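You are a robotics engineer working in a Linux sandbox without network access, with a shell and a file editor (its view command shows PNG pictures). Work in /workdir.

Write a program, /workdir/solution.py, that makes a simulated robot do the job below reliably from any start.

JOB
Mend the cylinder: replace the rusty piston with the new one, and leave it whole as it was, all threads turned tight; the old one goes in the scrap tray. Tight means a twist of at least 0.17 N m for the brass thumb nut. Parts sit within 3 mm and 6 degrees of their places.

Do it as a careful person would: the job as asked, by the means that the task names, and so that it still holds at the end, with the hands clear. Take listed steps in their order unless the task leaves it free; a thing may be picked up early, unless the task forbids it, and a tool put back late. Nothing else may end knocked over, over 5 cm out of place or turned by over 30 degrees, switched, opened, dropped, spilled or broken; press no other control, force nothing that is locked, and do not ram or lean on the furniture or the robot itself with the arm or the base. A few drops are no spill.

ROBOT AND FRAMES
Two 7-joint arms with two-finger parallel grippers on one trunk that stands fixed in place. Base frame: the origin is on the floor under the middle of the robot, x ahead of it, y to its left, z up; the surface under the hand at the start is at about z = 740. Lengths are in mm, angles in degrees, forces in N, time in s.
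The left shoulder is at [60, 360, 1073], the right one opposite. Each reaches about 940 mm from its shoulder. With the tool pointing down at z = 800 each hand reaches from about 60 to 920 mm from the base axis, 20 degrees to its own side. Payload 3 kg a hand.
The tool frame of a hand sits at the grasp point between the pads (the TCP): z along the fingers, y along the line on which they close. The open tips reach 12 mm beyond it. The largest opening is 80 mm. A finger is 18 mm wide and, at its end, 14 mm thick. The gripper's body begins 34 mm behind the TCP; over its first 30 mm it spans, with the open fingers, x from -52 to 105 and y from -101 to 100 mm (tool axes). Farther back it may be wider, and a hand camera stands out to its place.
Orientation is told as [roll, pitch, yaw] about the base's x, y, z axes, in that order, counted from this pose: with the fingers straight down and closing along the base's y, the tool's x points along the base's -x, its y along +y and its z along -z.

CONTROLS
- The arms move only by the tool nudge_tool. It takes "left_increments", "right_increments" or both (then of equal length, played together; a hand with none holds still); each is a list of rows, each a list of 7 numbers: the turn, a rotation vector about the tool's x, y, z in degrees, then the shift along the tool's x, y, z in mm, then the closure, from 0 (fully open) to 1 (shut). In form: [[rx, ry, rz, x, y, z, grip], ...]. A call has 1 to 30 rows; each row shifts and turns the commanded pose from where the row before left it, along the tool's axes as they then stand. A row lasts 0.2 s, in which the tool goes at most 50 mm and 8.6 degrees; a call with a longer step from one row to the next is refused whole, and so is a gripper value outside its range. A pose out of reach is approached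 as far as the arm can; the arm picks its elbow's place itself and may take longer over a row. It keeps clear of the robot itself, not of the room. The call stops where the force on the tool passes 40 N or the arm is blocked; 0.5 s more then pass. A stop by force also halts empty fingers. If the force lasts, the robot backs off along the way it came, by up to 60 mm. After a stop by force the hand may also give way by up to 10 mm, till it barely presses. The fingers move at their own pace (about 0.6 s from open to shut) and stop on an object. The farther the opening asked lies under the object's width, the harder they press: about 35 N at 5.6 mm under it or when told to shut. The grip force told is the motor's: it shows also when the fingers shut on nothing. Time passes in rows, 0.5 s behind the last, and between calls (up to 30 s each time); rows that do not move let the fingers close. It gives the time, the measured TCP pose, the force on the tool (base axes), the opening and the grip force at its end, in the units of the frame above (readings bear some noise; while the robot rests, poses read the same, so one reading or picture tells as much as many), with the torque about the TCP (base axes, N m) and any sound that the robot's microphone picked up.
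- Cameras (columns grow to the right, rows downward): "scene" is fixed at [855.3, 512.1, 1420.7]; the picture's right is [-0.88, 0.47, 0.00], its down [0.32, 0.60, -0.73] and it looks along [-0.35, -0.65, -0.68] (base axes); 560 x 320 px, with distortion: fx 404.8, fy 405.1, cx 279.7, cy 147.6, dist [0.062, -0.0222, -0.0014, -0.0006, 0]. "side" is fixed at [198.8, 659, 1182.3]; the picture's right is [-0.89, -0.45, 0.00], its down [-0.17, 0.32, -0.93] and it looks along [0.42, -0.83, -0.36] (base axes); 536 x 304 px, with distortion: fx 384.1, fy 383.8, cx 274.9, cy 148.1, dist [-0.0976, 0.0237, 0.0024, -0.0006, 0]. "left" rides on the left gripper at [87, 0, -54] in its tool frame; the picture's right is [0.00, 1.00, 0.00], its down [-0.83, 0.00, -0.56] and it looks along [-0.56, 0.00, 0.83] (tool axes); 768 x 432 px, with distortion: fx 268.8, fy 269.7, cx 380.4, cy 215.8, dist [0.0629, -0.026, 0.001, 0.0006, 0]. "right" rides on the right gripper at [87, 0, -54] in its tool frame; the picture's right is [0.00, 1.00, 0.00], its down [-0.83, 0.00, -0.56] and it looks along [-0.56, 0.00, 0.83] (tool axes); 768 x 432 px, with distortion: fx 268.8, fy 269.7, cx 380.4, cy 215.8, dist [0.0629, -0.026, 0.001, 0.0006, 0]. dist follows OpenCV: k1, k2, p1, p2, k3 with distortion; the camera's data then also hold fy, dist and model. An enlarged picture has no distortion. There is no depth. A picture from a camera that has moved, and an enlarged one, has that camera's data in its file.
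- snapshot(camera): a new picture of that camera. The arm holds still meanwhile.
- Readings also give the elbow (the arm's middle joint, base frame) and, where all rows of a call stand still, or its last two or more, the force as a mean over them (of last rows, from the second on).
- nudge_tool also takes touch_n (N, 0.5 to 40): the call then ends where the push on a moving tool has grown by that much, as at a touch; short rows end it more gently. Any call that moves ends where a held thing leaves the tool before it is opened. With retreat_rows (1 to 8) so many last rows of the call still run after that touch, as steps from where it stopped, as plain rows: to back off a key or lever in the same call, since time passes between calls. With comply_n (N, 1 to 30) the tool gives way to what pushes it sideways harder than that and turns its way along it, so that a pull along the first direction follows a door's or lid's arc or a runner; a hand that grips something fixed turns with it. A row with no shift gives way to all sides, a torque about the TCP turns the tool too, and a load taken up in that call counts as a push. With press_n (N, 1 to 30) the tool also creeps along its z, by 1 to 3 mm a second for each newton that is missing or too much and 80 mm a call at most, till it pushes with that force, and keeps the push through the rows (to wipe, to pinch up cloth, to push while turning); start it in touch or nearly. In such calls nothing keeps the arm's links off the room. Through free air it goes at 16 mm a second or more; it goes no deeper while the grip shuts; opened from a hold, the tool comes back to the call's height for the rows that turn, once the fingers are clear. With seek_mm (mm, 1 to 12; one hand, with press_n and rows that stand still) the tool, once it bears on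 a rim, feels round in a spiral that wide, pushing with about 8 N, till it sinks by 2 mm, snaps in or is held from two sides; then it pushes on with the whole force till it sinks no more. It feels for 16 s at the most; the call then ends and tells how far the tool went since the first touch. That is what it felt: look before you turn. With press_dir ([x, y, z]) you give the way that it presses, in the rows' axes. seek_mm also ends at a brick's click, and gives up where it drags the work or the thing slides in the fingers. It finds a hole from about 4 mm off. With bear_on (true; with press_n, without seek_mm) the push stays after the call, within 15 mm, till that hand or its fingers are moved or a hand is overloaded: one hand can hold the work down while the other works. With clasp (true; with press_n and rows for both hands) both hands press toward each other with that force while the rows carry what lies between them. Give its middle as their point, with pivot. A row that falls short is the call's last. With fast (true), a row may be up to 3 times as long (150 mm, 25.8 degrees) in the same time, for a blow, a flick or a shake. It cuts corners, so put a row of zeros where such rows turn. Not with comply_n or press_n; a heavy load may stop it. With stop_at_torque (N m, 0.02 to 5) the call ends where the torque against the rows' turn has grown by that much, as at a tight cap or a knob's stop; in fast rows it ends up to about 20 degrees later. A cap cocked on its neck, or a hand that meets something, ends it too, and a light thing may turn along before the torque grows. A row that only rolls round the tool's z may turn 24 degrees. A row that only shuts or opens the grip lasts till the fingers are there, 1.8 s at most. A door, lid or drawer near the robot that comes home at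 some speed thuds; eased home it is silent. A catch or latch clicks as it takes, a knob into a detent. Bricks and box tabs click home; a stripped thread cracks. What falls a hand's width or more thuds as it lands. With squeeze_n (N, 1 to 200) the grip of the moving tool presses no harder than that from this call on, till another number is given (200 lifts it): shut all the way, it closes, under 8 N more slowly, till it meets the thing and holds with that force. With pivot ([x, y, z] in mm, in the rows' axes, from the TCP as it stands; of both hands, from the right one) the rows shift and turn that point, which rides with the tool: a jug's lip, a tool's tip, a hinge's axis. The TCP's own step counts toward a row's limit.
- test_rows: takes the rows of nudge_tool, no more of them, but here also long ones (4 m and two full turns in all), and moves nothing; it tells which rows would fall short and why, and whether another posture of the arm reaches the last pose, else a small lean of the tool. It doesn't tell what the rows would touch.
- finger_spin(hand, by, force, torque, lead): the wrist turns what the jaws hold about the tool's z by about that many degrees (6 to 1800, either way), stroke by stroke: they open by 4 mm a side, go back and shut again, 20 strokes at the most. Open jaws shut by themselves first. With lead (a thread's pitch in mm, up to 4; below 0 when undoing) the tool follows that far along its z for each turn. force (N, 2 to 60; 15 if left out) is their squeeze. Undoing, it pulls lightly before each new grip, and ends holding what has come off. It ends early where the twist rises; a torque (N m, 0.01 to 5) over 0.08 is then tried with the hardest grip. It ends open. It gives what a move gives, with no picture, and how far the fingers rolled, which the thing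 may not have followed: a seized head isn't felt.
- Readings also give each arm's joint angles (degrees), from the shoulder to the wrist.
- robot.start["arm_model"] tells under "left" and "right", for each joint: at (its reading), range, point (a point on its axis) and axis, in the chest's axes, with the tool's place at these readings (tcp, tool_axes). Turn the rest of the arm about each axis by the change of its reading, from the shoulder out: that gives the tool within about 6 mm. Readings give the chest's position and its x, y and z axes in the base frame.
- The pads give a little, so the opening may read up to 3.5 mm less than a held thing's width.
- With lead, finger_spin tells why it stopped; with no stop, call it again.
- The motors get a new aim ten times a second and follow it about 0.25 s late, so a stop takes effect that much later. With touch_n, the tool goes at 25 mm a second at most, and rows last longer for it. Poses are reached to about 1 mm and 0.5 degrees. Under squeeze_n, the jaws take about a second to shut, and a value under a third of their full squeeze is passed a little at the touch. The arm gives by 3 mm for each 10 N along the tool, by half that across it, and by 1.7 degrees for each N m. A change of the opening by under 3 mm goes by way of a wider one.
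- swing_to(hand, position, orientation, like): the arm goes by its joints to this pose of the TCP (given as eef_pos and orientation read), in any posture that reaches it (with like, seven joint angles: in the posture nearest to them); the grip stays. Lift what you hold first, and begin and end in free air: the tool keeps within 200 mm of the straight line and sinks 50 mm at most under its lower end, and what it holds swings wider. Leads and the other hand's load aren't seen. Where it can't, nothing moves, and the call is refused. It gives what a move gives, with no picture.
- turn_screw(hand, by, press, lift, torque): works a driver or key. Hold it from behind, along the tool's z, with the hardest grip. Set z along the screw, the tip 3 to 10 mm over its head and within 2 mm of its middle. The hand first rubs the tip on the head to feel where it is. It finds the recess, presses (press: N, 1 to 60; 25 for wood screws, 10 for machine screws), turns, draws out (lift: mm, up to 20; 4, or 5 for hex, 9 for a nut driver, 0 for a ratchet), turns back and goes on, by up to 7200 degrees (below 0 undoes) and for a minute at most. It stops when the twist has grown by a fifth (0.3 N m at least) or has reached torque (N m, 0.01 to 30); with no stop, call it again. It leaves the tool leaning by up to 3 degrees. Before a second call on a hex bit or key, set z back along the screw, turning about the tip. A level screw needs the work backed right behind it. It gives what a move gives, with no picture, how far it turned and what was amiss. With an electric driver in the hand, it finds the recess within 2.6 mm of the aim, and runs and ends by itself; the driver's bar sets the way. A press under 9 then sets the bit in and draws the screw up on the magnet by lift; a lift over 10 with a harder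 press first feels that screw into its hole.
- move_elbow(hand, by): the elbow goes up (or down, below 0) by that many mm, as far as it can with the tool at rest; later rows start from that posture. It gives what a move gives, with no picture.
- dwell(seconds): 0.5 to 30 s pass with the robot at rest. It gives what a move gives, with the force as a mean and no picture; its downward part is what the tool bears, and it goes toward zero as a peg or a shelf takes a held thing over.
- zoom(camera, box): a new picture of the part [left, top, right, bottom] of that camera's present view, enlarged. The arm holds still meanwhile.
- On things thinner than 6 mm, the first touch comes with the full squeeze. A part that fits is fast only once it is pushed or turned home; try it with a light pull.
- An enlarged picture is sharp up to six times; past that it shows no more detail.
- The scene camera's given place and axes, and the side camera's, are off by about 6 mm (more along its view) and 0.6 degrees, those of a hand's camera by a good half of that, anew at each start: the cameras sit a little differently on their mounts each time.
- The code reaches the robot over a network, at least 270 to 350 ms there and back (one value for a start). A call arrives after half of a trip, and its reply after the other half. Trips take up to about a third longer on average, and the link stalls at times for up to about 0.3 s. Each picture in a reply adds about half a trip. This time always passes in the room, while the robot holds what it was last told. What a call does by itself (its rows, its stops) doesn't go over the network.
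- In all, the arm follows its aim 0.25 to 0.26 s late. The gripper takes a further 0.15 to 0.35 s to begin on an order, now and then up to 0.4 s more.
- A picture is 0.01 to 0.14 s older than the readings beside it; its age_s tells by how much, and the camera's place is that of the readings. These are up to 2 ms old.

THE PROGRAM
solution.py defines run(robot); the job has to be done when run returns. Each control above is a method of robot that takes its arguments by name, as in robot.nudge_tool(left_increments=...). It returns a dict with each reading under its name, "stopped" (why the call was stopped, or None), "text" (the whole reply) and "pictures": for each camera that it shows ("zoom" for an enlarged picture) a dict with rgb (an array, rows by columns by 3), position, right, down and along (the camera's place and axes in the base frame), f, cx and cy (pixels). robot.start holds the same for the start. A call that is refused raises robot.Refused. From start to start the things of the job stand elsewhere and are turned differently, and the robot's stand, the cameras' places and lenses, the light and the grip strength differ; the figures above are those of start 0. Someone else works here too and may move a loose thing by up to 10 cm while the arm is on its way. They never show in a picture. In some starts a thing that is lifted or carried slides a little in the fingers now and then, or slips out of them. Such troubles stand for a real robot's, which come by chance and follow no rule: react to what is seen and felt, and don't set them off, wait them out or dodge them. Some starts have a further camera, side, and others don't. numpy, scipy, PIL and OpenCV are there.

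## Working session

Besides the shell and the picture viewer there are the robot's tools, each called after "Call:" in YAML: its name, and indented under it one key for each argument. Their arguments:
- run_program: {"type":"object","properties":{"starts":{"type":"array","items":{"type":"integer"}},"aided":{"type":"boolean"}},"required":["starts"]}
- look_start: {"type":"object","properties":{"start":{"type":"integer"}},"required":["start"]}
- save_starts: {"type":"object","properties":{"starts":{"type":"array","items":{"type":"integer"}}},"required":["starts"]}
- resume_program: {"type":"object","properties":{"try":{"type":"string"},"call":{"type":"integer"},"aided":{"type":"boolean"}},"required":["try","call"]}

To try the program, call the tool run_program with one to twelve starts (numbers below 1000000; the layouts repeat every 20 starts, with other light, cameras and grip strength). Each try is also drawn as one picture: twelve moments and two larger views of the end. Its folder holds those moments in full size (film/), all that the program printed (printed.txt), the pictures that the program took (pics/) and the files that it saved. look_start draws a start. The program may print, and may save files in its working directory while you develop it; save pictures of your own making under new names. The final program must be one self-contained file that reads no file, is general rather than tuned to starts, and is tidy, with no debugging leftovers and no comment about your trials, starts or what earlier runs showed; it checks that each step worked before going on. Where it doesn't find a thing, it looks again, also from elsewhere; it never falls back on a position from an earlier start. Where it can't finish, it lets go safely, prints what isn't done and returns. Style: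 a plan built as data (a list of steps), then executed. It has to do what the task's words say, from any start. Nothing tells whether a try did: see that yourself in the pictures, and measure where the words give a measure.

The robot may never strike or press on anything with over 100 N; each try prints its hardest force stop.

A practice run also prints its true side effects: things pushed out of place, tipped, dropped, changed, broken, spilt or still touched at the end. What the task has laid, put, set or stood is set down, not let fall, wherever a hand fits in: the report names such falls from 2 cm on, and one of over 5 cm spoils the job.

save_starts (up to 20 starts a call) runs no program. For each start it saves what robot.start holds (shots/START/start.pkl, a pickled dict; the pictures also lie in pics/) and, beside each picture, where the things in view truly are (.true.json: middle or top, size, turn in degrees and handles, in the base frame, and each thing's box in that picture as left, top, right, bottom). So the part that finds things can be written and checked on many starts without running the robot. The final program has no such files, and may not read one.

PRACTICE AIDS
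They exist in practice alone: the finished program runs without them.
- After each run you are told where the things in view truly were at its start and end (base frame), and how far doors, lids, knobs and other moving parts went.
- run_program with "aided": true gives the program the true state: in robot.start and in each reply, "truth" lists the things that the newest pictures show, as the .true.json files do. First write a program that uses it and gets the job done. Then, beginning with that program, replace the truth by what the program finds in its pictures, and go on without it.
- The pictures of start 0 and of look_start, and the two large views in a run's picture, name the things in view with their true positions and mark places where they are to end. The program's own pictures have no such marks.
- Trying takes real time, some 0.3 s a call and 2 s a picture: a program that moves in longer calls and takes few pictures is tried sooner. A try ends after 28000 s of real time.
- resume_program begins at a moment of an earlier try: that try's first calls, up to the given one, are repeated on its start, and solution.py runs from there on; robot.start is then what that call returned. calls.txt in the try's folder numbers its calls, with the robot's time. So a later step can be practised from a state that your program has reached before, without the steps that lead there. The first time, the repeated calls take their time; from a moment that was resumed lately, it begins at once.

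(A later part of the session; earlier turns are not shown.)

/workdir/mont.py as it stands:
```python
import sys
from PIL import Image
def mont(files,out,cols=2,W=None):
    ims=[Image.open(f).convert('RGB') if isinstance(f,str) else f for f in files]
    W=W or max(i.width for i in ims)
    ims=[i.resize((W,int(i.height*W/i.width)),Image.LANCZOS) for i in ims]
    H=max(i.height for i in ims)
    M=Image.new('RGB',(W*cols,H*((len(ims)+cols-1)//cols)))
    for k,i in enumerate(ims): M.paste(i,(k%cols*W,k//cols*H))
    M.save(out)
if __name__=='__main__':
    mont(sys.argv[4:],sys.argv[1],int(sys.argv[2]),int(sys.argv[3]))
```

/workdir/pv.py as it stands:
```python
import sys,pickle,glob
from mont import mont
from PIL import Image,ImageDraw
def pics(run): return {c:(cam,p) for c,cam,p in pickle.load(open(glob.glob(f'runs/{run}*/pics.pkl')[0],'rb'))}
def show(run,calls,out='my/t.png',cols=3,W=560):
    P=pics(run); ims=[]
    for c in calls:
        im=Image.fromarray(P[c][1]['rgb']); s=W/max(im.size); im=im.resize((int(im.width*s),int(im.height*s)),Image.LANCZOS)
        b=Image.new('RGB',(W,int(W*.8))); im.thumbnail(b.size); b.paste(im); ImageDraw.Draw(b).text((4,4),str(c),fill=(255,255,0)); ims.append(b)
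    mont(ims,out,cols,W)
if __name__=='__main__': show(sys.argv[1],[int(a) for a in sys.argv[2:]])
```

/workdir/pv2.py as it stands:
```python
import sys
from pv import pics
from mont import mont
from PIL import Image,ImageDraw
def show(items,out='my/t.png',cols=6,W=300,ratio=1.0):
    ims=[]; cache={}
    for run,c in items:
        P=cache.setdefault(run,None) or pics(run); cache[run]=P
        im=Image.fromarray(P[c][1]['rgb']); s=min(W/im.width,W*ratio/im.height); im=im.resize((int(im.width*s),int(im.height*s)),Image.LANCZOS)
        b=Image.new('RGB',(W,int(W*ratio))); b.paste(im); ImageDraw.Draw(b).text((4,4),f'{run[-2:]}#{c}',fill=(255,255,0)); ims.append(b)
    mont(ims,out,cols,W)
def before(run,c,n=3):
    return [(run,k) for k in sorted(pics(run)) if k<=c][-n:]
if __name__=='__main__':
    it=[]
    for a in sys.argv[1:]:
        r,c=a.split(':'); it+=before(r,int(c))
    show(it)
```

```bash
cd /workdir && grep -n -E "Setback|DROP|FOUND|STEP|pick:|settle|measure|TRUTH cylinder cover|TRUTH brass" runs/030_start202/log.txt | cut -c1-220 | tail -70
```

```text
278:     TRUTH cylinder cover (579.0, -270.0, 765.0) 0 -150.0
281:STEP 6 at call 166: put the rusty piston in the tray
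286:     pick: rusty piston -> tray: right [650.    -0.11 858.  ] tyaw 72.3 lean 0.0 hold (0, 0, 72.0) short 0.0 exact True grip turn [0. 0. 0.] 
318:     measure: rust n3 [ 710.15 -234.16  758.39] yaw 0.00 tilt 0.0 axis [0. 0. 1.] 
319:     settle: rusty piston fitted False proud 0.0 [ 710.15 -234.16  756.  ] yaw 0.00 tilt 0.0 
320:STEP 7 at call 192: fit the new piston
325:     pick: new piston -> cylinder: left [678.66 279.65 824.  ] tyaw -45.0 lean 0.0 hold (0, 0, 72.0) short 0.0 exact True grip turn [0. 0. 0.] 
353:STEP 8 at call 212: fit the cover
359:     pick: cover -> cylinder: right [ 579.92 -270.08  773.  ] tyaw 30.5 lean 0.0 hold (0, 0, 13.0) short 8.0 exact True grip turn [  0.   0. 180.] 
371:     TRUTH cylinder cover (580.0, -270.0, 774.0) 0 -150.0
376:DROP cover at [  1.  -1. 144.]
377:Setback while trying to fit the cover: the cover slipped out of the fingers.
381:     TRUTH cylinder cover (592.0, -85.0, 770.0) 18 -34.0
397:     measure: brass n3 [593.58 -81.68 759.25] yaw 146.01 tilt 19.3 axis [-0.17 -0.28  0.94] (1.2s)
398:     settle: cover fitted False proud 0.4 [593.58 -81.68 759.25] yaw -33.99 tilt 19.3 
399:FOUND #238 cover at [103.  -3.  18.] tilt 18/19 off 1.7
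400:     pick: cover -> cylinder: left [588.04 -90.94 790.12] tyaw -94.0 lean 19.3 hold (0, 0, 23.0) short 9.7 exact False grip turn [  0.   0. -60.] 
413:     TEXT time: 567.9 | left joints allow a turn about the tool's z of: [170.0, -200.0] | heard: thud | stopped in row 9 (left hand): the held thing left the tool; the commanded pose is now the measured one
414:Setback while trying to fit the cover: the cover slipped out of the fingers.
418:     TRUTH cylinder cover (589.0, -98.0, 765.0) 0 -40.0
419:     TRUTH brass thumb nut (559.0, -122.0, 759.0) 0 -2.0
435:     measure: brass n3 [589.45 -97.76 751.73] yaw 139.67 tilt 0.7 axis [-0.01  0.01  1.  ] (1.3s)
436:     settle: cover fitted False proud 0.4 [589.45 -97.76 752.  ] yaw -40.33 tilt 0.0 
437:FOUND #262 cover at [115.   2.  13.] tilt 0/0 off 0.5
438:     pick: cover -> cylinder: right [589.45 -97.76 784.7 ] tyaw 49.7 lean 0.0 hold (0, 0, 23.0) short 9.7 exact False grip turn [ 0.  0. 90.] 
451:Setback while trying to fit the cover: the cover slipped out of the fingers.
456:     TRUTH cylinder cover (589.0, -97.0, 769.0) 15 -41.0
457:     TRUTH brass thumb nut (559.0, -122.0, 760.0) 0 -2.0
473:     measure: brass n3 [586.92 -99.15 757.01] yaw 139.71 tilt 14.3 axis [0.19 0.16 0.97] (3.1s)
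474:     settle: cover fitted False proud 0.4 [586.92 -99.15 757.01] yaw -40.29 tilt 14.3 
475:FOUND #286 cover at [114.   1.  17.] tilt 15/14 off 0.7
476:     pick: cover -> cylinder: None (1.1s)
477:     pick: second nut -> mat: None 
478:Setback while trying to fit the cover: no hand can get at the cover.
496:     measure: brass n3 [587.1  -99.34 757.19] yaw -40.44 tilt 14.5 axis [0.19 0.17 0.97] (2.4s)
497:     settle: cover fitted False proud 0.4 [587.1  -99.34 757.19] yaw -40.44 tilt 14.5 
498:FOUND #298 cover at [114.   1.  17.] tilt 15/14 off 0.9
499:     pick: cover -> cylinder: None 
500:     pick: second nut -> mat: None 
501:Setback while trying to fit the cover: no hand can get at the cover.
519:     measure: brass n3 [586.97 -99.31 757.32] yaw -40.43 tilt 14.3 axis [0.18 0.17 0.97] (2.8s)
520:     settle: cover fitted False proud 0.4 [586.97 -99.31 757.32] yaw -40.43 tilt 14.3 
521:FOUND #310 cover at [114.   1.  17.] tilt 15/14 off 1.0
522:     pick: cover -> cylinder: None 
523:     pick: second nut -> mat: None 
524:Setback while trying to fit the cover: no hand can get at the cover.
542:     measure: brass n3 [587.18 -99.39 757.25] yaw -40.55 tilt 14.3 axis [0.18 0.17 0.97] (2.8s)
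543:     settle: cover fitted False proud 0.4 [587.18 -99.39 757.25] yaw -40.55 tilt 14.3 
544:FOUND #322 cover at [114.   1.  17.] tilt 15/14 off 1.0
545:     pick: cover -> cylinder: None 
546:     pick: second nut -> mat: None 
547:Setback while trying to fit the cover: no hand can get at the cover.
565:     measure: brass n3 [587.14 -99.34 757.05] yaw -40.42 tilt 14.5 axis [0.19 0.17 0.97] (3.3s)
566:     settle: cover fitted False proud 0.4 [587.14 -99.34 757.05] yaw -40.42 tilt 14.5 
567:FOUND #334 cover at [114.   1.  17.] tilt 15/14 off 0.9
568:     pick: cover -> cylinder: None (1.1s)
569:     pick: second nut -> mat: None 
570:Setback while trying to fit the cover: no hand can get at the cover.
588:     measure: brass n3 [587.03 -99.44 757.14] yaw 139.65 tilt 14.5 axis [0.19 0.16 0.97] (2.9s)
589:     settle: cover fitted False proud 0.4 [587.03 -99.44 757.14] yaw -40.35 tilt 14.5 
590:FOUND #346 cover at [114.   1.  17.] tilt 15/15 off 0.9
591:     pick: cover -> cylinder: None 
592:     pick: second nut -> mat: None 
593:Setback while trying to fit the cover: no hand can get at the cover.
611:     measure: brass n3 [587.03 -99.33 756.98] yaw 139.63 tilt 14.5 axis [0.19 0.17 0.97] (3.5s)
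612:     settle: cover fitted False proud 0.4 [587.03 -99.33 756.98] yaw -40.37 tilt 14.5 
613:FOUND #358 cover at [114.   1.  17.] tilt 15/14 off 0.8
614:     pick: cover -> cylinder: None (1.1s)
615:     pick: second nut -> mat: None 
616:Setback while trying to fit the cover: no hand can get at the cover.
```

```bash
cd /workdir && python3 pv2.py 030_start211:90 030_start211:132 030_start202:238 030_start202:262 030_start202:286 030_start202:298 && sed -n 400,456p runs/030_start202/log.txt | cut -c1-250
```

```text
     pick: cover -> cylinder: left [588.04 -90.94 790.12] tyaw -94.0 lean 19.3 hold (0, 0, 23.0) short 9.7 exact False grip turn [  0.   0. -60.] 
  #239 t548.2 r n17  p[352.1, -480.1, 1097.8] o[0.1, 0.0, 0.1] F[0.1, -0.4, -0.2] Tz0.02 op9.9 J[-8, -45, -12, 154, -9, 71, -14] E[-108, -355, 1352]
  #240 t549.8 l n1  p[348.8, 480.9, 1102.5] o[0.1, 0.2, -0.1] F[0.14, -0.02, 0.24] Tz-0.04 op38.3 J[18, -54, -32, 152, -26, 78, 3] E[-129, 463, 1318]
  #241 t555.3 l n23  p[588.6, -92.0, 843.4] o[9.3, 17.3, -92.6] F[-0.1, -0.1, -0.1] Tz0.02 op35.7 J[57, 46, -15, 87, -10, 54, -42] E[232, 137, 1238]
  #242 zoom {'camera': 'left', 'box': [204, 121, 497, 344]}
     fit_outline: brass n1 [593.93 -80.54 759.25] yaw -33.99 tilt 19.3 miss 0.06 d [0.35 1.14 0.  ] 
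  #243 t558.4 l n8 {'touch_n': 6.0} p[589.2, -90.2, 804.3] o[8.7, 17.1, -92.8] F[0.4, 0.5, -0.4] Tz0.01 op35.7 J[56, 50, -14, 86, -10, 51, -42] E[243, 131, 1219]
  #244 t559.9 l n3 {'touch_n': 6.0} p[587.9, -90.9, 790.3] o[8.7, 17.1, -92.8] F[0.7, -0.5, 0.5] Tz0.03 op35.7 J[56, 51, -14, 86, -10, 50, -42] E[244, 128, 1210]
  #245 t561.0 l n1 {'touch_n': 6.0} p[589.4, -89.1, 790.3] o[9.4, 16.8, -92.1] F[0.3, 0.4, -0.5] Tz0.01 op35.7 J[56, 51, -14, 86, -10, 49, -41] E[244, 128, 1212]
  #246 t562.1 l n1 {'touch_n': 6.0} p[588.5, -89.2, 790.1] o[9.2, 17.3, -92.7] F[0.5, -0.6, -0.9] Tz0.01 op35.7 J[56, 51, -14, 86, -10, 50, -41] E[241, 125, 1210]
  #247 t563.6 l n1 {'squeeze_n': 200.0} p[588.4, -89.3, 790.0] o[9.2, 17.3, -92.7] F[-0.29, -0.25, 0.18] Tz-0.04 op23.6 J[56, 51, -14, 86, -10, 50, -41] E[241, 125, 1210]
  #248 t565.1 l n3 {'touch_n': 9.0} p[587.4, -91.3, 799.0] o[9.1, 17.3, -92.7] F[-0.7, 0.6, -3.1] Tz0.02 op23.6 J[56, 50, -14, 86, -10, 50, -41] E[242, 127, 1213]
  #249 t567.9 l n22  p[605.9, -48.1, 923.6] o[7.5, 14.7, -92.7] F[0.7, -0.8, 0.2] Tz-0.01 op0.1 J[53, 35, -15, 92, -9, 57, -48] E[226, 176, 1288] STOP stopped in row 9 (left hand): the held thing left the tool
     TEXT time: 567.9 | left joints allow a turn about the tool's z of: [170.0, -200.0] | heard: thud | stopped in row 9 (left hand): the held thing left the tool; the commanded pose is now the measured one
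Setback while trying to fit the cover: the cover slipped out of the fingers.
  #250 t569.4 l n1  p[606.0, -48.6, 923.6] o[7.4, 14.7, -92.7] F[0.16, 0.06, 0.44] Tz0.0 op10.3 J[53, 35, -15, 92, -9, 57, -48] E[225, 176, 1286]
  #251 t572.3 l n10  p[544.1, 65.4, 1008.0] o[-0.1, -0.3, -31.4] F[0.4, -0.2, -0.5] Tz-0.02 op10.3 J[52, 7, -22, 120, 4, 53, -3] E[154, 287, 1374]
  #252 snapshot {'camera': 'left'}
     TRUTH cylinder cover (589.0, -98.0, 765.0) 0 -40.0
     TRUTH brass thumb nut (559.0, -122.0, 759.0) 0 -2.0
     fit_plate: 80.0 [648.91  -0.22 752.  ] yaw -122.65 tilt 0.0 d [-1.08 -0.11] 0.04 
     take_in: first nut [579. 171. 752.]; second nut [ 561. -120.  752.]; scrap tray [ 711. -234.  752.]; rusty piston [ 710. -234.  756.] 
  #253 t574.9 l n5  p[486.6, -50.2, 1009.9] o[0.5, -0.2, 3.8] F[0.4, 0.4, 0.4] Tz-0.01 op10.3 J[61, 12, -18, 113, 4, 56, 45] E[151, 248, 1367]
  #254 snapshot {'camera': 'left'}
     candidates: cover  
  #255 t578.6 l n11  p[579.8, 81.9, 1010.3] o[-0.3, -0.3, -76.4] F[-0.6, -0.2, -0.3] Tz0.01 op10.3 J[46, 11, -19, 114, 5, 56, -52] E[172, 276, 1367]
  #256 snapshot {'camera': 'left'}
     candidates: cover [589. -98. 774.] [588. -99. 778.] 
  #257 t582.5 l n11  p[548.5, -106.8, 909.0] o[0.3, -0.3, 9.5] F[0.1, 0.4, 0.7] Tz-0.01 op10.3 J[64, 35, -23, 97, 16, 52, 44] E[197, 156, 1290]
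  #258 zoom {'camera': 'left', 'box': [283, 130, 465, 291]}
  #259 t585.4 l n7  p[557.2, -70.1, 910.5] o[-0.2, -0.2, -41.4] F[0.2, -0.2, 0.5] Tz0.01 op10.3 J[55, 30, -16, 102, 10, 49, -7] E[208, 191, 1309]
  #260 zoom {'camera': 'left', 'box': [283, 131, 463, 291]}
  #261 t588.2 l n7  p[590.2, -55.6, 909.9] o[-0.2, 0.1, -90.7] F[-0.4, -0.6, 1.1] Tz0.02 op10.3 J[45, 32, -8, 97, 6, 51, -56] E[236, 200, 1295]
  #262 zoom {'camera': 'left', 'box': [282, 133, 462, 292]}
     fit_outline: brass n3 [589.38 -97.9  752.18] yaw 0.00 tilt 0.0 miss 0.34 d [0.06 0.02 0.52] 
     measure: brass n3 [589.45 -97.76 751.73] yaw 139.67 tilt 0.7 axis [-0.01  0.01  1.  ] (1.3s)
     settle: cover fitted False proud 0.4 [589.45 -97.76 752.  ] yaw -40.33 tilt 0.0 
FOUND #262 cover at [115.   2.  13.] tilt 0/0 off 0.5
     pick: cover -> cylinder: right [589.45 -97.76 784.7 ] tyaw 49.7 lean 0.0 hold (0, 0, 23.0) short 9.7 exact False grip turn [ 0.  0. 90.] 
  #263 t596.0 l n21  p[349.2, 475.9, 1099.2] o[-0.4, -0.1, 0.2] F[0.9, 0.5, 0.8] Tz-0.01 op10.3 J[7, -50, -25, 154, -19, 74, -4] E[-127, 418, 1336]
  #264 t598.2 r n1  p[351.3, -480.2, 1097.8] o[0.1, 0.0, 0.2] F[0.23, 0.03, 0.01] Tz-0.01 op36.2 J[-8, -46, -12, 154, -9, 71, -14] E[-110, -354, 1351]
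  #265 t602.7 r n18  p[590.0, -96.7, 839.9] o[-0.1, -0.1, 49.4] F[1.0, 0.4, 0.2] Tz0.0 op36.2 J[20, 27, 7, 118, -5, 35, -19] E[262, -278, 1317]
  #266 zoom {'camera': 'right', 'box': [223, 131, 536, 295]}
     fit_outline: brass n1 [589.42 -97.74 752.  ] yaw -40.33 tilt 0.0 miss 0.12 d [-0.03  0.02  0.  ] 
     fit_plate: 58.0 [589.21 -97.78 752.  ] yaw -40.30 tilt 0.0 d [-0.21 -0.04] 0.03 
  #267 t606.0 r n9 {'touch_n': 6.0} p[590.7, -99.9, 798.8] o[0.0, -0.1, 49.9] F[-1.0, 0.2, -0.2] Tz0.03 op36.2 J[20, 32, 6, 118, -6, 30, -20] E[282, -270, 1293]
  #268 t607.5 r n3 {'touch_n': 6.0} p[587.8, -96.9, 784.3] o[0.0, -0.1, 49.9] F[-0.1, -1.0, -0.4] Tz0.03 op36.2 J[20, 34, 6, 117, -7, 29, -19] E[287, -266, 1290]
  #269 t608.6 r n1 {'touch_n': 6.0} p[589.1, -96.9, 784.5] o[0.3, 0.4, 49.4] F[0.3, 0.7, -0.2] Tz-0.02 op36.2 J[20, 34, 6, 117, -6, 30, -19] E[288, -268, 1284]
  #270 t610.1 r n1 {'squeeze_n': 200.0} p[589.3, -97.5, 784.9] o[0.2, 0.4, 49.4] F[-0.4, 0.53, 0.29] Tz0.0 op23.4 J[20, 34, 6, 117, -6, 30, -19] E[286, -265, 1287]
  #271 t611.6 r n3 {'touch_n': 9.0} p[589.5, -97.5, 793.7] o[0.2, 0.4, 49.4] F[0.0, 0.0, -2.1] Tz0.01 op23.4 J[20, 33, 6, 117, -6, 30, -19] E[283, -267, 1292]
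  #272 t614.1 r n11  p[586.0, -165.9, 828.3] o[0.1, 0.0, 39.8] F[0.1, -0.5, -0.2] Tz0.01 op0.2 J[16, 25, 4, 125, -4, 30, -17] E[257, -302, 1323] STOP stopped in row 8 (right hand): the held thing left the tool
Setback while trying to fit the cover: the cover slipped out of the fingers.
  #273 t615.8 r n1  p[585.6, -164.7, 828.5] o[0.1, -0.1, 39.8] F[-0.07, -0.05, 0.25] Tz0.01 op10.3 J[16, 25, 4, 125, -4, 30, -17] E[258, -297, 1327]
  #274 t617.6 r n5  p[584.5, -164.4, 911.5] o[0.1, -0.1, 39.8] F[0.5, -1.1, -0.5] Tz-0.01 op10.3 J[15, 15, 5, 125, -2, 40, -18] E[213, -310, 1356]
  #275 t619.6 r n5  p[544.3, -65.9, 1009.5] o[0.0, -0.1, 31.5] F[-0.2, 0.0, 0.6] Tz0.04 op10.3 J[22, 7, 10, 119, -2, 54, 1] E[166, -305, 1380]
  #276 snapshot {'camera': 'right'}
     TRUTH cylinder cover (589.0, -97.0, 769.0) 15 -41.0
```

View /workdir/my/t.png

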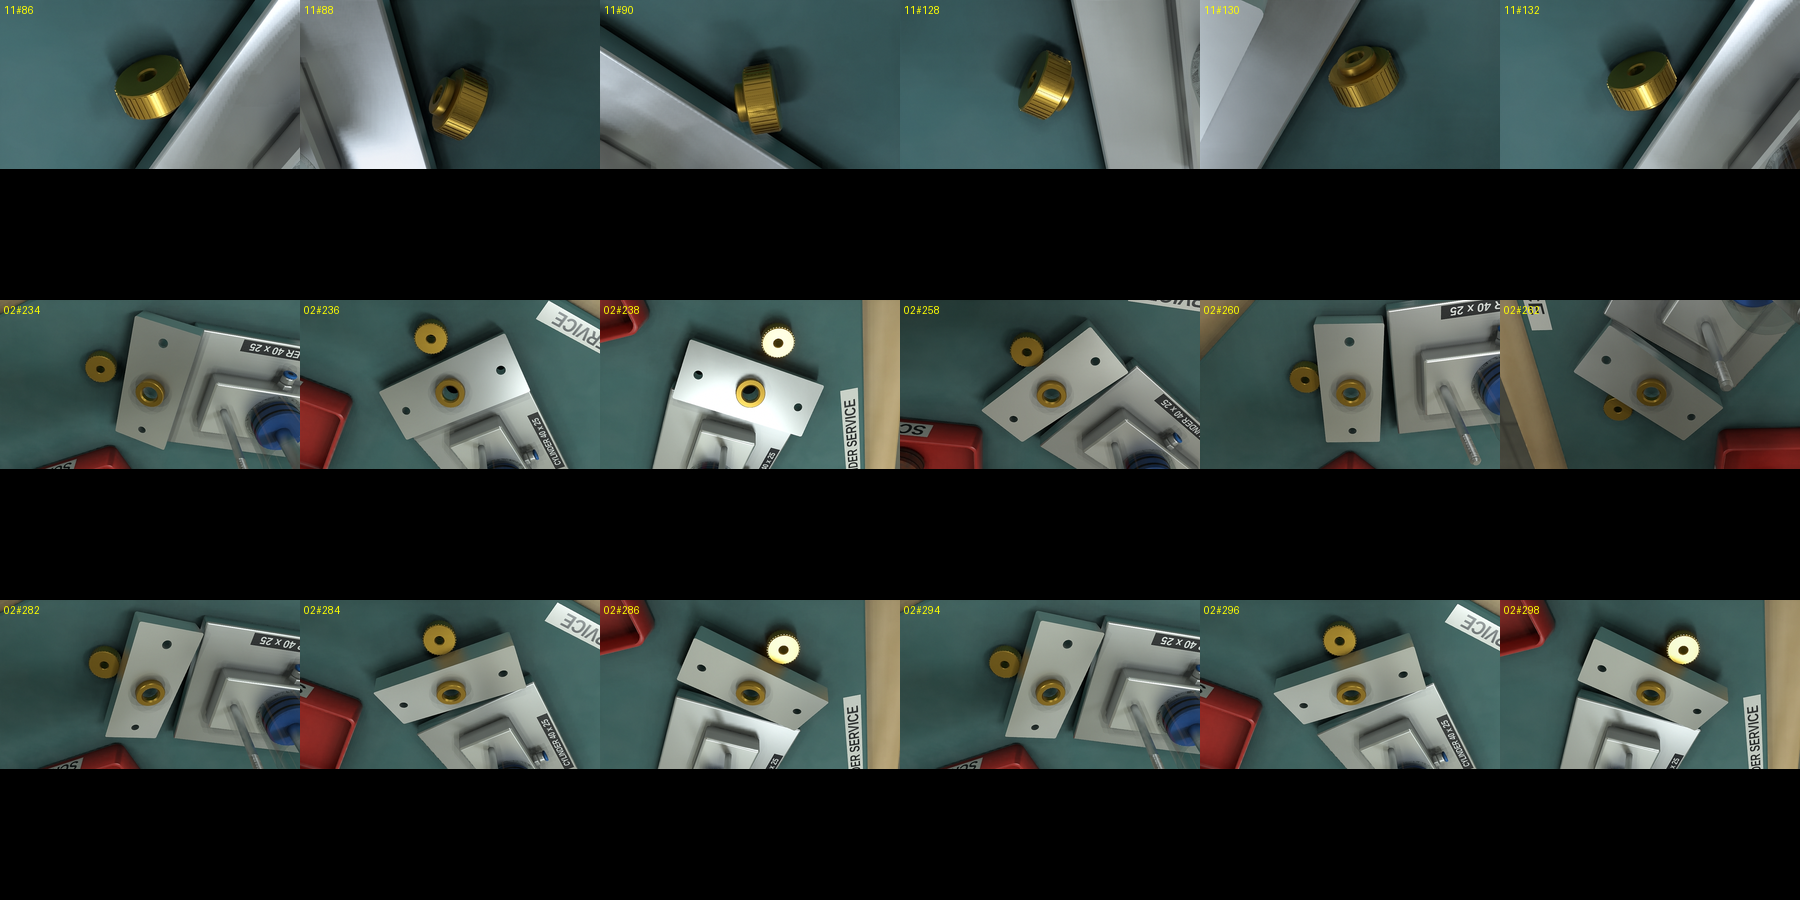

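```bash
cd /workdir && grep -h PROBE runs/030_*/printed.txt; grep -h CURVE runs/016_*/printed.txt; echo; grep -l -E "hold \(0, 0, (23|2)\.0\)" runs/*/log.txt; sed -n '/^STEP 11/,$p' runs/030_start200/log.txt | cut -c1-200 | head -120
```

```text
PROBE first nut undo-twist 0.09 0.26 0.21 0.21 0.15 0.28 0.21 0.14 | second nut undo-twist 0.04 0.08 0.12 0.06 0.06 0.14 0.04 0.09
PROBE first nut undo-twist 0.22 0.26 0.14 0.17 0.24 0.04 0.11 0.15 | second nut undo-twist 0.21 0.14 0.06 0.17 0.11 0.12 0.10 0.11
PROBE first nut undo-twist 0.18 0.10 0.22 0.25 0.16 0.16 0.14 0.14 | second nut undo-twist 0.08 0.11 0.07 0.07 -0.02 0.04 -0.02 -0.02
PROBE first nut undo-twist 0.21 0.09 0.14 0.04 -0.06 0.10 -0.05 -0.01 | second nut undo-twist -0.02 -0.05 0.11 0.08 0.13 0.10 0.16 0.10
PROBE first nut undo-twist 0.06 0.10 0.05 0.13 0.04 0.08 0.10 0.04 | second nut undo-twist 0.07 0.01 0.04 -0.06 -0.08 -0.01 -0.01 0.06
PROBE first nut undo-twist 0.27 0.17 0.11 0.11 0.16 0.23 0.15 0.19 | second nut undo-twist -0.01 -0.11 0.04 -0.04 0.02 0.22 0.25 0.12
PROBE first nut undo-twist 0.09 0.21 0.08 0.10 0.08 0.10 0.10 0.08 | second nut undo-twist 0.07 0.01 -0.08 0.07 0.07 0.12 0.12 0.15
CURVE first nut 1 0.6:0.06 1.8:0.18 2.8:0.13 3.9:0.21 4.6:0.27 5.7:0.23 6.9:0.16 7.8:0.06 9.1:0.15
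CURVE second nut -1 -0.8:-0.20 -1.8:-0.12 -2.7:-0.13 -3.9:-0.18 -4.8:0.03 -5.7:-0.19 -6.7:-0.02 -8.0:-0.26 -8.9:-0.11
CURVE first nut 1 0.5:0.28 1.5:0.27 2.4:0.28 3.3:0.18 4.3:0.21 5.7:0.19 6.5:0.18 7.5:0.17 8.4:0.14
CURVE second nut -1 -0.7:-0.14 -1.7:0.00 -2.7:0.07 -3.7:-0.06 -5.0:0.07 -5.8:-0.01 -7.0:0.13 -8.0:0.03 -9.2:0.12
CURVE first nut 1 0.6:0.17 1.3:0.24 2.5:0.21 3.3:0.31 4.5:0.24 5.3:0.27 6.5:0.26 7.2:0.28 8.4:0.28
CURVE second nut -1 -0.7:-0.12 -2.0:-0.11 -3.0:-0.13 -4.1:-0.07 -5.0:-0.07 -5.9:-0.07 -7.0:-0.05 -8.0:-0.07 -9.0:-0.10
CURVE first nut 1 0.7:0.16 2.0:0.15 2.9:0.24 4.0:0.05 4.9:0.07 5.9:0.12 7.1:0.13 8.2:-0.06 9.3:-0.01
CURVE second nut -1 -0.8:-0.08 -1.7:-0.08 -2.9:-0.17 -3.8:-0.14 -4.8:-0.15 -5.8:-0.16 -6.9:-0.11 -7.8:-0.04 -8.8:-0.10
CURVE first nut 1 0.6:0.13 1.4:0.12 2.4:0.14 3.6:0.26 4.4:0.20 5.4:0.28 6.3:0.30 7.3:0.22 8.3:0.32
CURVE second nut -1 -0.9:-0.07 -1.7:-0.15 -2.7:-0.11 -3.6:-0.08 -5.0:-0.12 -5.9:-0.03 -6.9:-0.09 -7.8:-0.14 -8.8:-0.03
CURVE first nut 1 0.6:0.22 1.5:0.24 2.5:0.14 3.6:0.18 4.7:0.23 5.4:0.19 6.6:0.20 7.4:0.17 8.6:0.17
CURVE second nut -1 -0.9:-0.15 -1.8:-0.27 -2.8:-0.18 -4.0:-0.23 -4.9:-0.14 -6.1:-0.20 -7.0:-0.06 -7.9:-0.07 -9.2:-0.12
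CURVE first nut 1 0.7:0.21 1.7:0.19 2.8:0.15 3.9:0.17 4.7:0.16 5.8:0.14 6.8:0.12 8.0:0.15 8.9:0.11
CURVE second nut -1 -0.9:-0.22 -1.9:-0.12 -2.9:-0.13 -3.9:-0.16 -4.9:-0.18 -5.9:-0.08 -6.9:-0.19 -8.0:-0.16 -9.1:-0.16
CURVE first nut 1 0.9:-0.01 1.7:0.00 2.6:0.05 3.5:0.10 4.4:0.11 5.5:0.17 6.3:0.16 7.5:0.23 8.2:0.26
CURVE second nut -1 -0.8:-0.21 -1.9:-0.17 -2.8:-0.15 -4.0:-0.15 -5.0:-0.14 -5.9:-0.13 -7.2:-0.10 -8.0:-0.15 -9.0:-0.16
CURVE first nut 1 0.7:0.06 1.7:-0.05 2.6:0.13 3.6:0.10 4.3:0.18 5.4:0.29 6.4:0.28 7.4:0.20 8.3:0.37
CURVE second nut -1 -0.6:-0.22 -1.7:-0.10 -2.5:-0.29 -3.7:-0.24 -4.5:-0.22 -5.7:-0.14 -6.5:-0.16 -7.8:-0.12 -8.6:-0.06

runs/021_start102/log.txt
runs/024_start104/log.txt
runs/025_start124/log.txt
runs/030_start202/log.txt
runs/030_start207/log.txt
runs/030_start210/log.txt
runs/030_start213/log.txt
STEP 11 at call 399: draw the cover down flat
  #400 t922.3 r n9  p[524.3, 74.3, 922.5] o[0.0, 0.0, 148.2] F[-0.7, -0.8, 0.2] Tz0.02 op33.0 J[11, 30, 36, 106, -22, 51, -91] E[261, -272, 1313]
  #401 zoom {'camera': 'right', 'box': [235, 0, 684, 335]}
     fit_plate: 80.0 [516.75  31.14 752.  ] yaw -99.94 tilt 0.0 d [-0.43 -0.25] -0.19 
  #402 t925.4 r n9 {'touch_n': 6.0} p[524.8, 75.3, 881.8] o[0.0, 0.0, 147.9] F[0.0, -0.1, 0.1] Tz-0.03 op33.0 J[13, 34, 33, 107, -25, 47, -89] E[275, -266, 1297]
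  #403 t926.8 r n3 {'touch_n': 6.0} p[524.4, 75.7, 866.9] o[-0.1, 0.0, 147.9] F[0.3, -0.2, 0.4] Tz-0.01 op33.0 J[13, 35, 32, 107, -26, 45, -89] E[284, -262, 1292]
  #404 t927.9 r n1 {'touch_n': 6.0} p[524.9, 74.0, 867.1] o[-0.1, 0.0, 148.5] F[-0.5, -0.4, 0.2] Tz-0.02 op33.0 J[13, 35, 32, 107, -26, 45, -89] E[284, -263, 1289]
  #405 t933.7 r n30 {'squeeze_n': 200.0, 'stop_at_torque': 0.15} p[525.1, 74.8, 867.6] o[0.1, -0.2, 84.2] F[0.7, 0.5, -0.4] Tz-0.12 op23.9 J[23, 32, 21, 107, -16, 43, -31] E[263, -240, 1298] STOP stop
     turn: 64.3 STOPPED proud -0.04 twist -0.12 
  #406 t935.4 r n4 {'squeeze_n': 200.0} p[525.3, 74.8, 867.7] o[0.3, -0.2, 109.6] F[-1.3, 0.5, 0.1] Tz-0.02 op23.9 J[19, 33, 26, 107, -20, 44, -54] E[268, -249, 1296]
     turn: -25.4  proud 0.03 twist -0.02 
  #407 t936.8 r n1  p[525.4, 74.8, 867.7] o[0.3, -0.2, 109.5] F[0.1, 0.3, 0.07] Tz-0.01 op33.0 J[19, 33, 26, 107, -20, 44, -54] E[268, -249, 1296]
  #408 t938.2 r n3  p[524.4, 74.0, 923.0] o[0.2, -0.2, 109.6] F[-0.6, -0.1, 0.1] Tz0.03 op33.0 J[17, 28, 28, 107, -16, 50, -56] E[251, -258, 1317]
  #409 zoom {'camera': 'right', 'box': [334, 179, 435, 281]}
     TRUTH brass thumb nut (525.0, 75.0, 855.0) 0 13.0
     fit_outline: brass n1 [524.69  74.78 849.09] yaw -99.74 tilt 0.0 miss 0.06 d [0.06 0.02 1.06] 
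     leave_nut: first nut seen 1.09 reckoned 0.03 
  #410 t940.5 r n5  p[509.9, -11.4, 922.1] o[0.0, 0.1, 142.9] F[-0.4, 0.8, -0.9] Tz-0.01 op33.0 J[4, 18, 35, 122, -15, 44, -95] E[222, -303, 1353]
  #411 zoom {'camera': 'right', 'box': [111, 38, 506, 367]}
     fit_plate: 80.0 [516.33  31.66 752.  ] yaw -99.85 tilt 0.0 d [-0.86  0.26] -0.11 
  #412 t943.6 r n9 {'touch_n': 6.0} p[510.8, -10.7, 881.1] o[0.1, 0.1, 142.7] F[-0.4, 0.5, 0.2] Tz0.01 op33.0 J[6, 23, 32, 122, -20, 39, -92] E[243, -296, 1332]
  #413 t945.0 r n3 {'touch_n': 6.0} p[510.0, -11.5, 868.3] o[-0.4, 0.0, 142.7] F[0.7, -0.1, 1.3] Tz0.01 op33.0 J[6, 24, 31, 123, -21, 37, -91] E[247, -298, 1330]
  #414 t950.6 r n30 {'squeeze_n': 200.0, 'stop_at_torque': 0.15} p[509.7, -11.7, 868.3] o[-0.2, -0.3, 85.9] F[1.1, 0.3, 0.4] Tz-0.11 op23.7 J[16, 22, 22, 123, -14, 36, -39] E[236, -280, 1336] STOP sto
     turn: 56.8 STOPPED proud -0.02 twist -0.11 
  #415 t952.0 r n1  p[509.7, -11.7, 868.3] o[-0.2, -0.3, 86.1] F[-0.03, 0.28, 0.01] Tz0.01 op32.7 J[16, 22, 22, 123, -14, 36, -39] E[234, -279, 1333]
  #416 t953.4 r n3  p[510.5, -11.8, 922.6] o[-0.2, -0.3, 86.1] F[0.0, 0.1, -0.9] Tz0.04 op32.7 J[14, 16, 24, 123, -10, 42, -42] E[208, -289, 1355]
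  #417 zoom {'camera': 'right', 'box': [336, 177, 438, 280]}
     TRUTH brass thumb nut (510.0, -12.0, 855.0) 0 138.0
     fit_outline: brass n1 [509.72 -11.98 849.13] yaw -99.74 tilt 0.0 miss 0.06 d [-0.02 -0.01  1.15] 
     leave_nut: second nut seen 1.13 reckoned -0.02 
STEP 12 at call 417: tighten the first nut
  #418 t956.3 r n8  p[522.8, 74.7, 922.5] o[0.1, -0.1, 148.5] F[0.8, -0.4, -0.8] Tz-0.03 op32.7 J[13, 29, 33, 107, -20, 50, -93] E[256, -270, 1316]
  #419 zoom {'camera': 'right', 'box': [233, 0, 685, 334]}
     fit_plate: 80.0 [516.5   31.08 752.  ] yaw -99.91 tilt 0.0 d [-0.68 -0.31] -0.17 
  #420 t959.4 r n9 {'touch_n': 6.0} p[525.2, 75.0, 881.5] o[0.0, 0.2, 147.9] F[0.9, -0.2, 0.3] Tz-0.02 op32.7 J[15, 33, 30, 107, -23, 46, -90] E[276, -259, 1298]
  #421 t960.8 r n3 {'touch_n': 6.0} p[524.2, 75.2, 867.6] o[0.0, 0.2, 147.9] F[-0.7, 0.2, 1.1] Tz-0.02 op32.7 J[16, 34, 30, 107, -24, 45, -90] E[280, -258, 1294]
  #422 t962.4 r n2 {'squeeze_n': 200.0} p[524.3, 75.3, 867.6] o[0.0, 0.1, 146.4] F[0.3, 1.7, 0.6] Tz0.13 op23.4 J[16, 34, 30, 107, -24, 45, -88] E[276, -257, 1292]
     turn: 1.5  proud 0.02 twist 0.13 
  #423 t963.4 r n1 {'squeeze_n': 200.0} p[524.3, 75.3, 867.6] o[0.0, 0.1, 144.2] F[0.2, 0.2, 1.0] Tz0.06 op23.4 J[16, 34, 29, 107, -23, 45, -86] E[280, -254, 1295]
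     turn: 2.2  proud 0.02 twist 0.06 
  #424 t964.4 r n1 {'squeeze_n': 200.0} p[524.3, 75.3, 867.6] o[0.0, 0.1, 142.3] F[0.7, 0.2, -0.9] Tz0.09 op23.4 J[16, 34, 29, 107, -23, 45, -85] E[278, -257, 1294]
     turn: 1.9  proud 0.01 twist 0.09 
  #425 t965.5 r n1 {'squeeze_n': 200.0} p[524.3, 75.4, 867.6] o[0.0, 0.1, 140.4] F[-0.7, -1.9, 1.2] Tz0.11 op23.4 J[17, 34, 28, 107, -22, 45, -83] E[274, -256, 1295]
     turn: 1.9  proud 0.01 twist 0.11 
  #426 t966.5 r n1 {'squeeze_n': 200.0} p[524.3, 75.4, 867.6] o[0.0, 0.1, 138.5] F[-1.8, -1.8, 3.7] Tz0.05 op23.4 J[17, 34, 28, 107, -22, 45, -81] E[274, -253, 1297]
     turn: 1.9  proud 0.00 twist 0.05 
  #427 t967.5 r n1 {'squeeze_n': 200.0} p[524.4, 75.4, 867.6] o[0.0, 0.1, 136.4] F[-3.7, -2.6, 5.5] Tz0.13 op23.4 J[17, 34, 28, 107, -22, 44, -79] E[274, -252, 1299]
     turn: 2.1  proud -0.00 twist 0.13 
  #428 t968.5 r n1 {'squeeze_n': 200.0} p[524.4, 75.4, 867.6] o[0.0, 0.1, 134.5] F[0.4, 1.7, 0.4] Tz0.11 op23.4 J[18, 34, 28, 107, -22, 44, -78] E[274, -253, 1294]
     turn: 1.9  proud -0.01 twist 0.11 
  #429 t969.5 r n1 {'squeeze_n': 200.0} p[524.4, 75.5, 867.6] o[0.0, 0.1, 132.5] F[1.0, 0.2, 0.3] Tz0.21 op23.4 J[18, 34, 27, 107, -21, 44, -76] E[273, -248, 1297]
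     turn: 2.0  proud -0.01 twist 0.21 
  #430 t970.5 r n1 {'squeeze_n': 200.0} p[524.4, 75.5, 867.6] o[0.0, 0.1, 130.7] F[-0.6, -2.4, 2.2] Tz0.19 op23.4 J[18, 34, 27, 107, -21, 44, -74] E[272, -249, 1298]
     turn: 1.8  proud -0.02 twist 0.19 
  #431 t971.5 r n1 {'squeeze_n': 200.0} p[524.5, 75.5, 867.6] o[0.0, 0.1, 128.6] F[-1.1, -1.4, 1.6] Tz0.24 op23.4 J[19, 34, 26, 107, -21, 44, -72] E[274, -247, 1295]
     turn: 2.1  proud -0.02 twist 0.24 
  #432 t972.6 r n1 {'squeeze_n': 200.0} p[524.5, 75.5, 867.6] o[0.0, 0.1, 126.6] F[2.1, 2.8, -0.1] Tz0.28 op23.4 J[19, 33, 26, 107, -20, 44, -70] E[273, -249, 1298]
     turn: 2.0  proud -0.03 twist 0.28 
  #433 t973.6 r n1 {'squeeze_n': 200.0} p[524.6, 75.5, 867.6] o[-0.1, 0.0, 124.9] F[1.9, 4.4, 0.0] Tz0.25 op23.4 J[19, 33, 26, 107, -20, 44, -69] E[273, -249, 1298]
     turn: 1.7  proud -0.04 twist 0.25 
  #434 t974.6 r n1 {'squeeze_n': 200.0} p[524.6, 75.4, 867.6] o[-0.1, 0.0, 122.6] F[0.2, 0.9, -0.2] Tz0.33 op23.4 J[20, 33, 25, 107, -20, 44, -67] E[269, -249, 1299]
     turn: 2.3  proud -0.04 twist 0.33 
  #435 t976.3 r n1  p[524.6, 75.2, 867.4] o[-0.1, 0.0, 121.9] F[0.38, 0.35, -0.37] Tz-0.04 op32.3 J[20, 33, 25, 107, -20, 44, -66] E[269, -249, 1299]
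  #436 t977.8 r n3  p[524.3, 75.5, 921.7] o[-0.1, 0.0, 121.9] F[-0.3, -0.3, -0.5] Tz0.02 op32.3 J[18, 28, 28, 107, -17, 49, -68] E[249, -260, 1317]
  #437 zoom {'camera': 'right', 'box': [335, 178, 437, 281]}
     TRUTH cylinder cover (517.0, 31.0, 841.0) 0 -100.0
     TRUTH brass thumb nut (525.0, 75.0, 855.0) 0 -11.0
     fit_outline: brass n1 [524.69  74.78 848.9 ] yaw -99.74 tilt 0.0 miss 0.07 d [0.06 0.02 0.95] 
     leave_nut: first nut seen 0.90 reckoned -0.04 
STEP 13 at call 437: tighten the second nut
  #438 t979.7 r n3  p[510.1, -12.2, 922.0] o[-0.1, -0.1, 142.9] F[-0.6, -0.4, 0.0] Tz0.01 op32.3 J[6, 18, 32, 122, -14, 43, -96] E[215, -300, 1352]
  #439 zoom {'camera': 'right', 'box': [111, 39, 505, 367]}
     fit_plate: 80.0 [516.46  31.48 752.  ] yaw -99.82 tilt 0.0 d [-0.72  0.09] -0.08 
  #440 t982.8 r n9 {'touch_n': 6.0} p[509.9, -11.5, 882.0] o[0.0, -0.1, 142.9] F[0.4, 0.2, -0.1] Tz0.01 op32.3 J[8, 22, 30, 123, -18, 39, -93] E[240, -295, 1339]
  #441 t984.2 r n3 {'touch_n': 6.0} p[510.5, -12.6, 867.9] o[0.0, -0.1, 142.9] F[-0.1, -0.5, 0.1] Tz0.02 op32.3 J[8, 24, 29, 123, -19, 37, -92] E[246, -294, 1332]
  #442 t985.2 r n1 {'touch_n': 6.0} p[509.4, -12.3, 867.8] o[0.0, -0.1, 142.3] F[-0.5, 0.9, 0.4] Tz0.01 op32.3 J[8, 24, 29, 123, -19, 37, -92] E[247, -291, 1334]
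  #443 t986.8 r n2 {'squeeze_n': 200.0} p[509.8, -11.9, 867.9] o[-0.1, 0.0, 140.8] F[3.5, 4.1, 0.4] Tz0.19 op23.7 J[9, 24, 29, 123, -19, 37, -90] E[245, -292, 1333]
     turn: 1.5  proud -0.02 twist 0.19 
  #444 t987.9 r n1 {'squeeze_n': 200.0} p[509.8, -11.9, 867.9] o[-0.1, 0.0, 139.2] F[2.0, 0.7, 3.5] Tz0.21 op23.7 J[9, 24, 29, 123, -19, 37, -89] E[244, -289, 1332]
     turn: 1.6  proud -0.03 twist 0.21 
  #445 t988.9 r n1 {'squeeze_n': 200.0} p[509.8, -11.9, 867.9] o[-0.1, 0.0, 137.1] F[3.4, 3.2, -0.1] Tz0.28 op23.7 J[9, 24, 28, 123, -18, 37, -87] E[247, -291, 1331]
     turn: 2.1  proud -0.03 twist 0.28 
  #446 t989.9 r n1 {'squeeze_n': 200.0} p[509.8, -11.9, 867.9] o[-0.2, 0.1, 135.3] F[3.1, 3.4, 0.7] Tz0.28 op23.9 J[10, 24, 28, 123, -18, 37, -85] E[245, -289, 1333]
     turn: 1.8  proud -0.04 twist 0.28 
  #447 t991.3 r n1  p[509.1, -12.5, 866.9] o[-0.1, 0.1, 134.6] F[0.72, 0.76, 0.85] Tz0.02 op32.8 J[10, 24, 28, 123, -18, 37, -84] E[245, -289, 1333]
  #448 t992.7 r n3  p[508.7, -11.6, 920.9] o[-0.2, 0.1, 134.6] F[0.4, 0.3, -0.8] Tz0.01 op32.8 J[7, 17, 31, 123, -13, 43, -88] E[215, -299, 1353]
  #449 zoom {'camera': 'right', 'box': [334, 178, 437, 282]}
     TRUTH demonstration cylinder (517.0, 31.0, 805.0) 0 -100.0
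     TRUTH new piston (517.0, 31.0, 833.0) 0 39.0
     TRUTH brass thumb nut (525.0, 75.0, 855.0) 0 -12.0
     TRUTH brass thumb nut (510.0, -12.0, 855.0) 0 131.0
     fit_outline: brass n1 [509.67 -12.07 849.05] yaw -99.74 tilt 0.0 miss 0.24 d [-0.07 -0.1   1.08] 
     leave_nut: second nut seen 1.05 reckoned -0.04 
STEP 14 at call 449: take the hands away
  #450 t998.2 r n21  p[348.6, -479.3, 1103.3] o[0.0, 0.0, -0.2] F[-0.7, -1.0, -0.1] Tz-0.06 op32.8 J[-33, -46, 9, 154, 7, 72, -29] E[-77, -260, 1353]
  #451 t999.7 l n1  p[349.0, 479.4, 1100.9] o[0.6, 0.3, 0.1] F[0.14, -0.14, 0.07] Tz0.03 op32.7 J[-51, -50, 24, 153, 18, 74, -40] E[-37, 191, 1335]
  #452 t1003.3 l n14  p[524.0, 75.3, 922.7] o[0.2, -0.1, -16.3] F[0.1, 0.3, -0.1] Tz-0.03 op32.7 J[-84, -27, 114, 126, 34, 48, -8] E[119, 178, 1339]
  #453 zoom {'camera': 'left', 'box': [65, 46, 465, 330]}
     fit_plate: 80.0 [517.96  31.13 752.  ] yaw -100.16 tilt 0.0 d [ 0.78 -0.26] -0.42 
  #454 t1006.4 l n9 {'touch_n': 6.0} p[525.3, 74.6, 881.5] o[-0.4, -0.1, -16.9] F[0.0, -0.2, -0.5] Tz-0.01 op32.7 J[-90, -32, 121, 126, 41, 44, -13] E[130, 158, 1323]
  #455 t1007.8 l n3 {'touch_n': 6.0} p[525.2, 74.6, 867.5] o[0.1, -0.1, -16.8] F[0.5, 0.0, -0.2] Tz0.03 op32.7 J[-91, -33, 123, 126, 42, 43, -14] E[133, 148, 1313]
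  #456 t1009.4 l n1 {'squeeze_n': 200.0} p[525.2, 74.9, 867.6] o[0.2, 0.2, -16.9] F[0.85, 1.15, -0.21] Tz0.01 op23.8 J[-91, -33, 123, 126, 42, 44, -14] E[131, 152, 1312]
  #457 t1010.8 l n3  p[525.2, 74.9, 867.6] o[0.1, 0.2, -16.2] F[0.31, 0.79, 0.41] Tz-0.09 op23.8 J[-91, -34, 123, 126, 42, 44, -13] E[131, 152, 1312]
  #458 t1012.2 l n3  p[525.2, 74.9, 867.6] o[0.1, 0.2, -15.3] F[0.49, 0.28, 0.26] Tz-0.26 op23.8 J[-91, -34, 122, 126, 42, 44, -12] E[135, 151, 1310]
  #459 t1013.6 l n3  p[525.2, 75.0, 867.6] o[0.1, 0.2, -14.2] F[0.08, 0.21, 0.44] Tz-0.21 op23.8 J[-91, -34, 122, 125, 43, 44, -11] E[134, 149, 1309]
  #460 t1015.1 l n3  p[525.2, 75.0, 867.6] o[0.0, 0.2, -13.3] F[0.14, 0.2, 0.39] Tz-0.21 op23.8 J[-91, -34, 122, 125, 43, 44, -11] E[135, 149, 1311]
  #461 t1016.5 l n3  p[525.2, 75.0, 867.6] o[0.0, 0.2, -12.3] F[1.59, 1.98, 0.59] Tz-0.15 op23.8 J[-90, -34, 122, 125, 43, 44, -10] E[135, 149, 1311]
  #462 t1017.9 l n3  p[525.2, 74.9, 867.6] o[0.0, 0.2, -11.3] F[1.62, 2.34, 0.22] Tz-0.28 op23.8 J[-90, -34, 122, 125, 43, 44, -9] E[128, 146, 1310]
  #463 t1019.3 l n3  p[525.2, 75.0, 867.6] o[0.0, 0.2, -10.3] F[0.43, 0.59, 0.35] Tz-0.21 op23.8 J[-90, -34, 122, 125, 44, 44, -8] E[128, 146, 1310]
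  #464 t1020.7 l n3  p[525.2, 75.0, 867.6] o[0.0, 0.2, -9.1] F[0.03, 0.36, 0.14] Tz-0.14 op23.8 J[-90, -34, 122, 125, 44, 44, -7] E[130, 146, 1311]
  #465 t1022.5 l n1  p[525.2, 75.0, 867.6] o[0.0, 0.2, -9.0] F[-0.09, -0.03, 0.0] Tz0.02 op32.8 J[-90, -34, 122, 125, 44, 44, -7] E[130, 146, 1311]
  #466 t1023.9 l n3  p[524.6, 74.0, 921.8] o[0.0, 0.1, -9.0] F[-1.1, 0.0, 0.3] Tz-0.02 op32.8 J[-84, -29, 113, 126, 36, 48, -2] E[115, 175, 1335]
  #467 zoom {'camera': 'left', 'box': [325, 173, 426, 276]}
     TRUTH brass thumb nut (525.0, 75.0, 855.0) 0 -4.0
     fit_outline: brass n1 [525.21  74.78 848.4 ] yaw -99.95 tilt 0.0 miss 0.31 d [0.03 0.18 0.44] 
     leave_nut: first nut seen 0.40 reckoned -0.04 
  #468 t1025.8 l n3  p[510.3, -12.4, 922.2] o[0.2, 0.3, -24.4] F[1.4, -0.4, 0.6] Tz0.0 op32.8 J[-84, -32, 120, 117, 36, 52, -8] E[113, 149, 1318]
  #469 zoom {'camera': 'left', 'box': [236, 0, 680, 326]}
     fit_plate: 80.0 [517.86  31.5  752.  ] yaw -100.14 tilt 0.0 d [0.28 0.24] -0.19 
  #470 t1028.9 l n9 {'touch_n': 6.0} p[509.9, -12.5, 882.0] o[0.0, -0.1, -24.6] F[0.0, -0.7, -0.7] Tz-0.04 op32.8 J[-88, -35, 126, 118, 40, 47, -11] E[120, 136, 1303]
```

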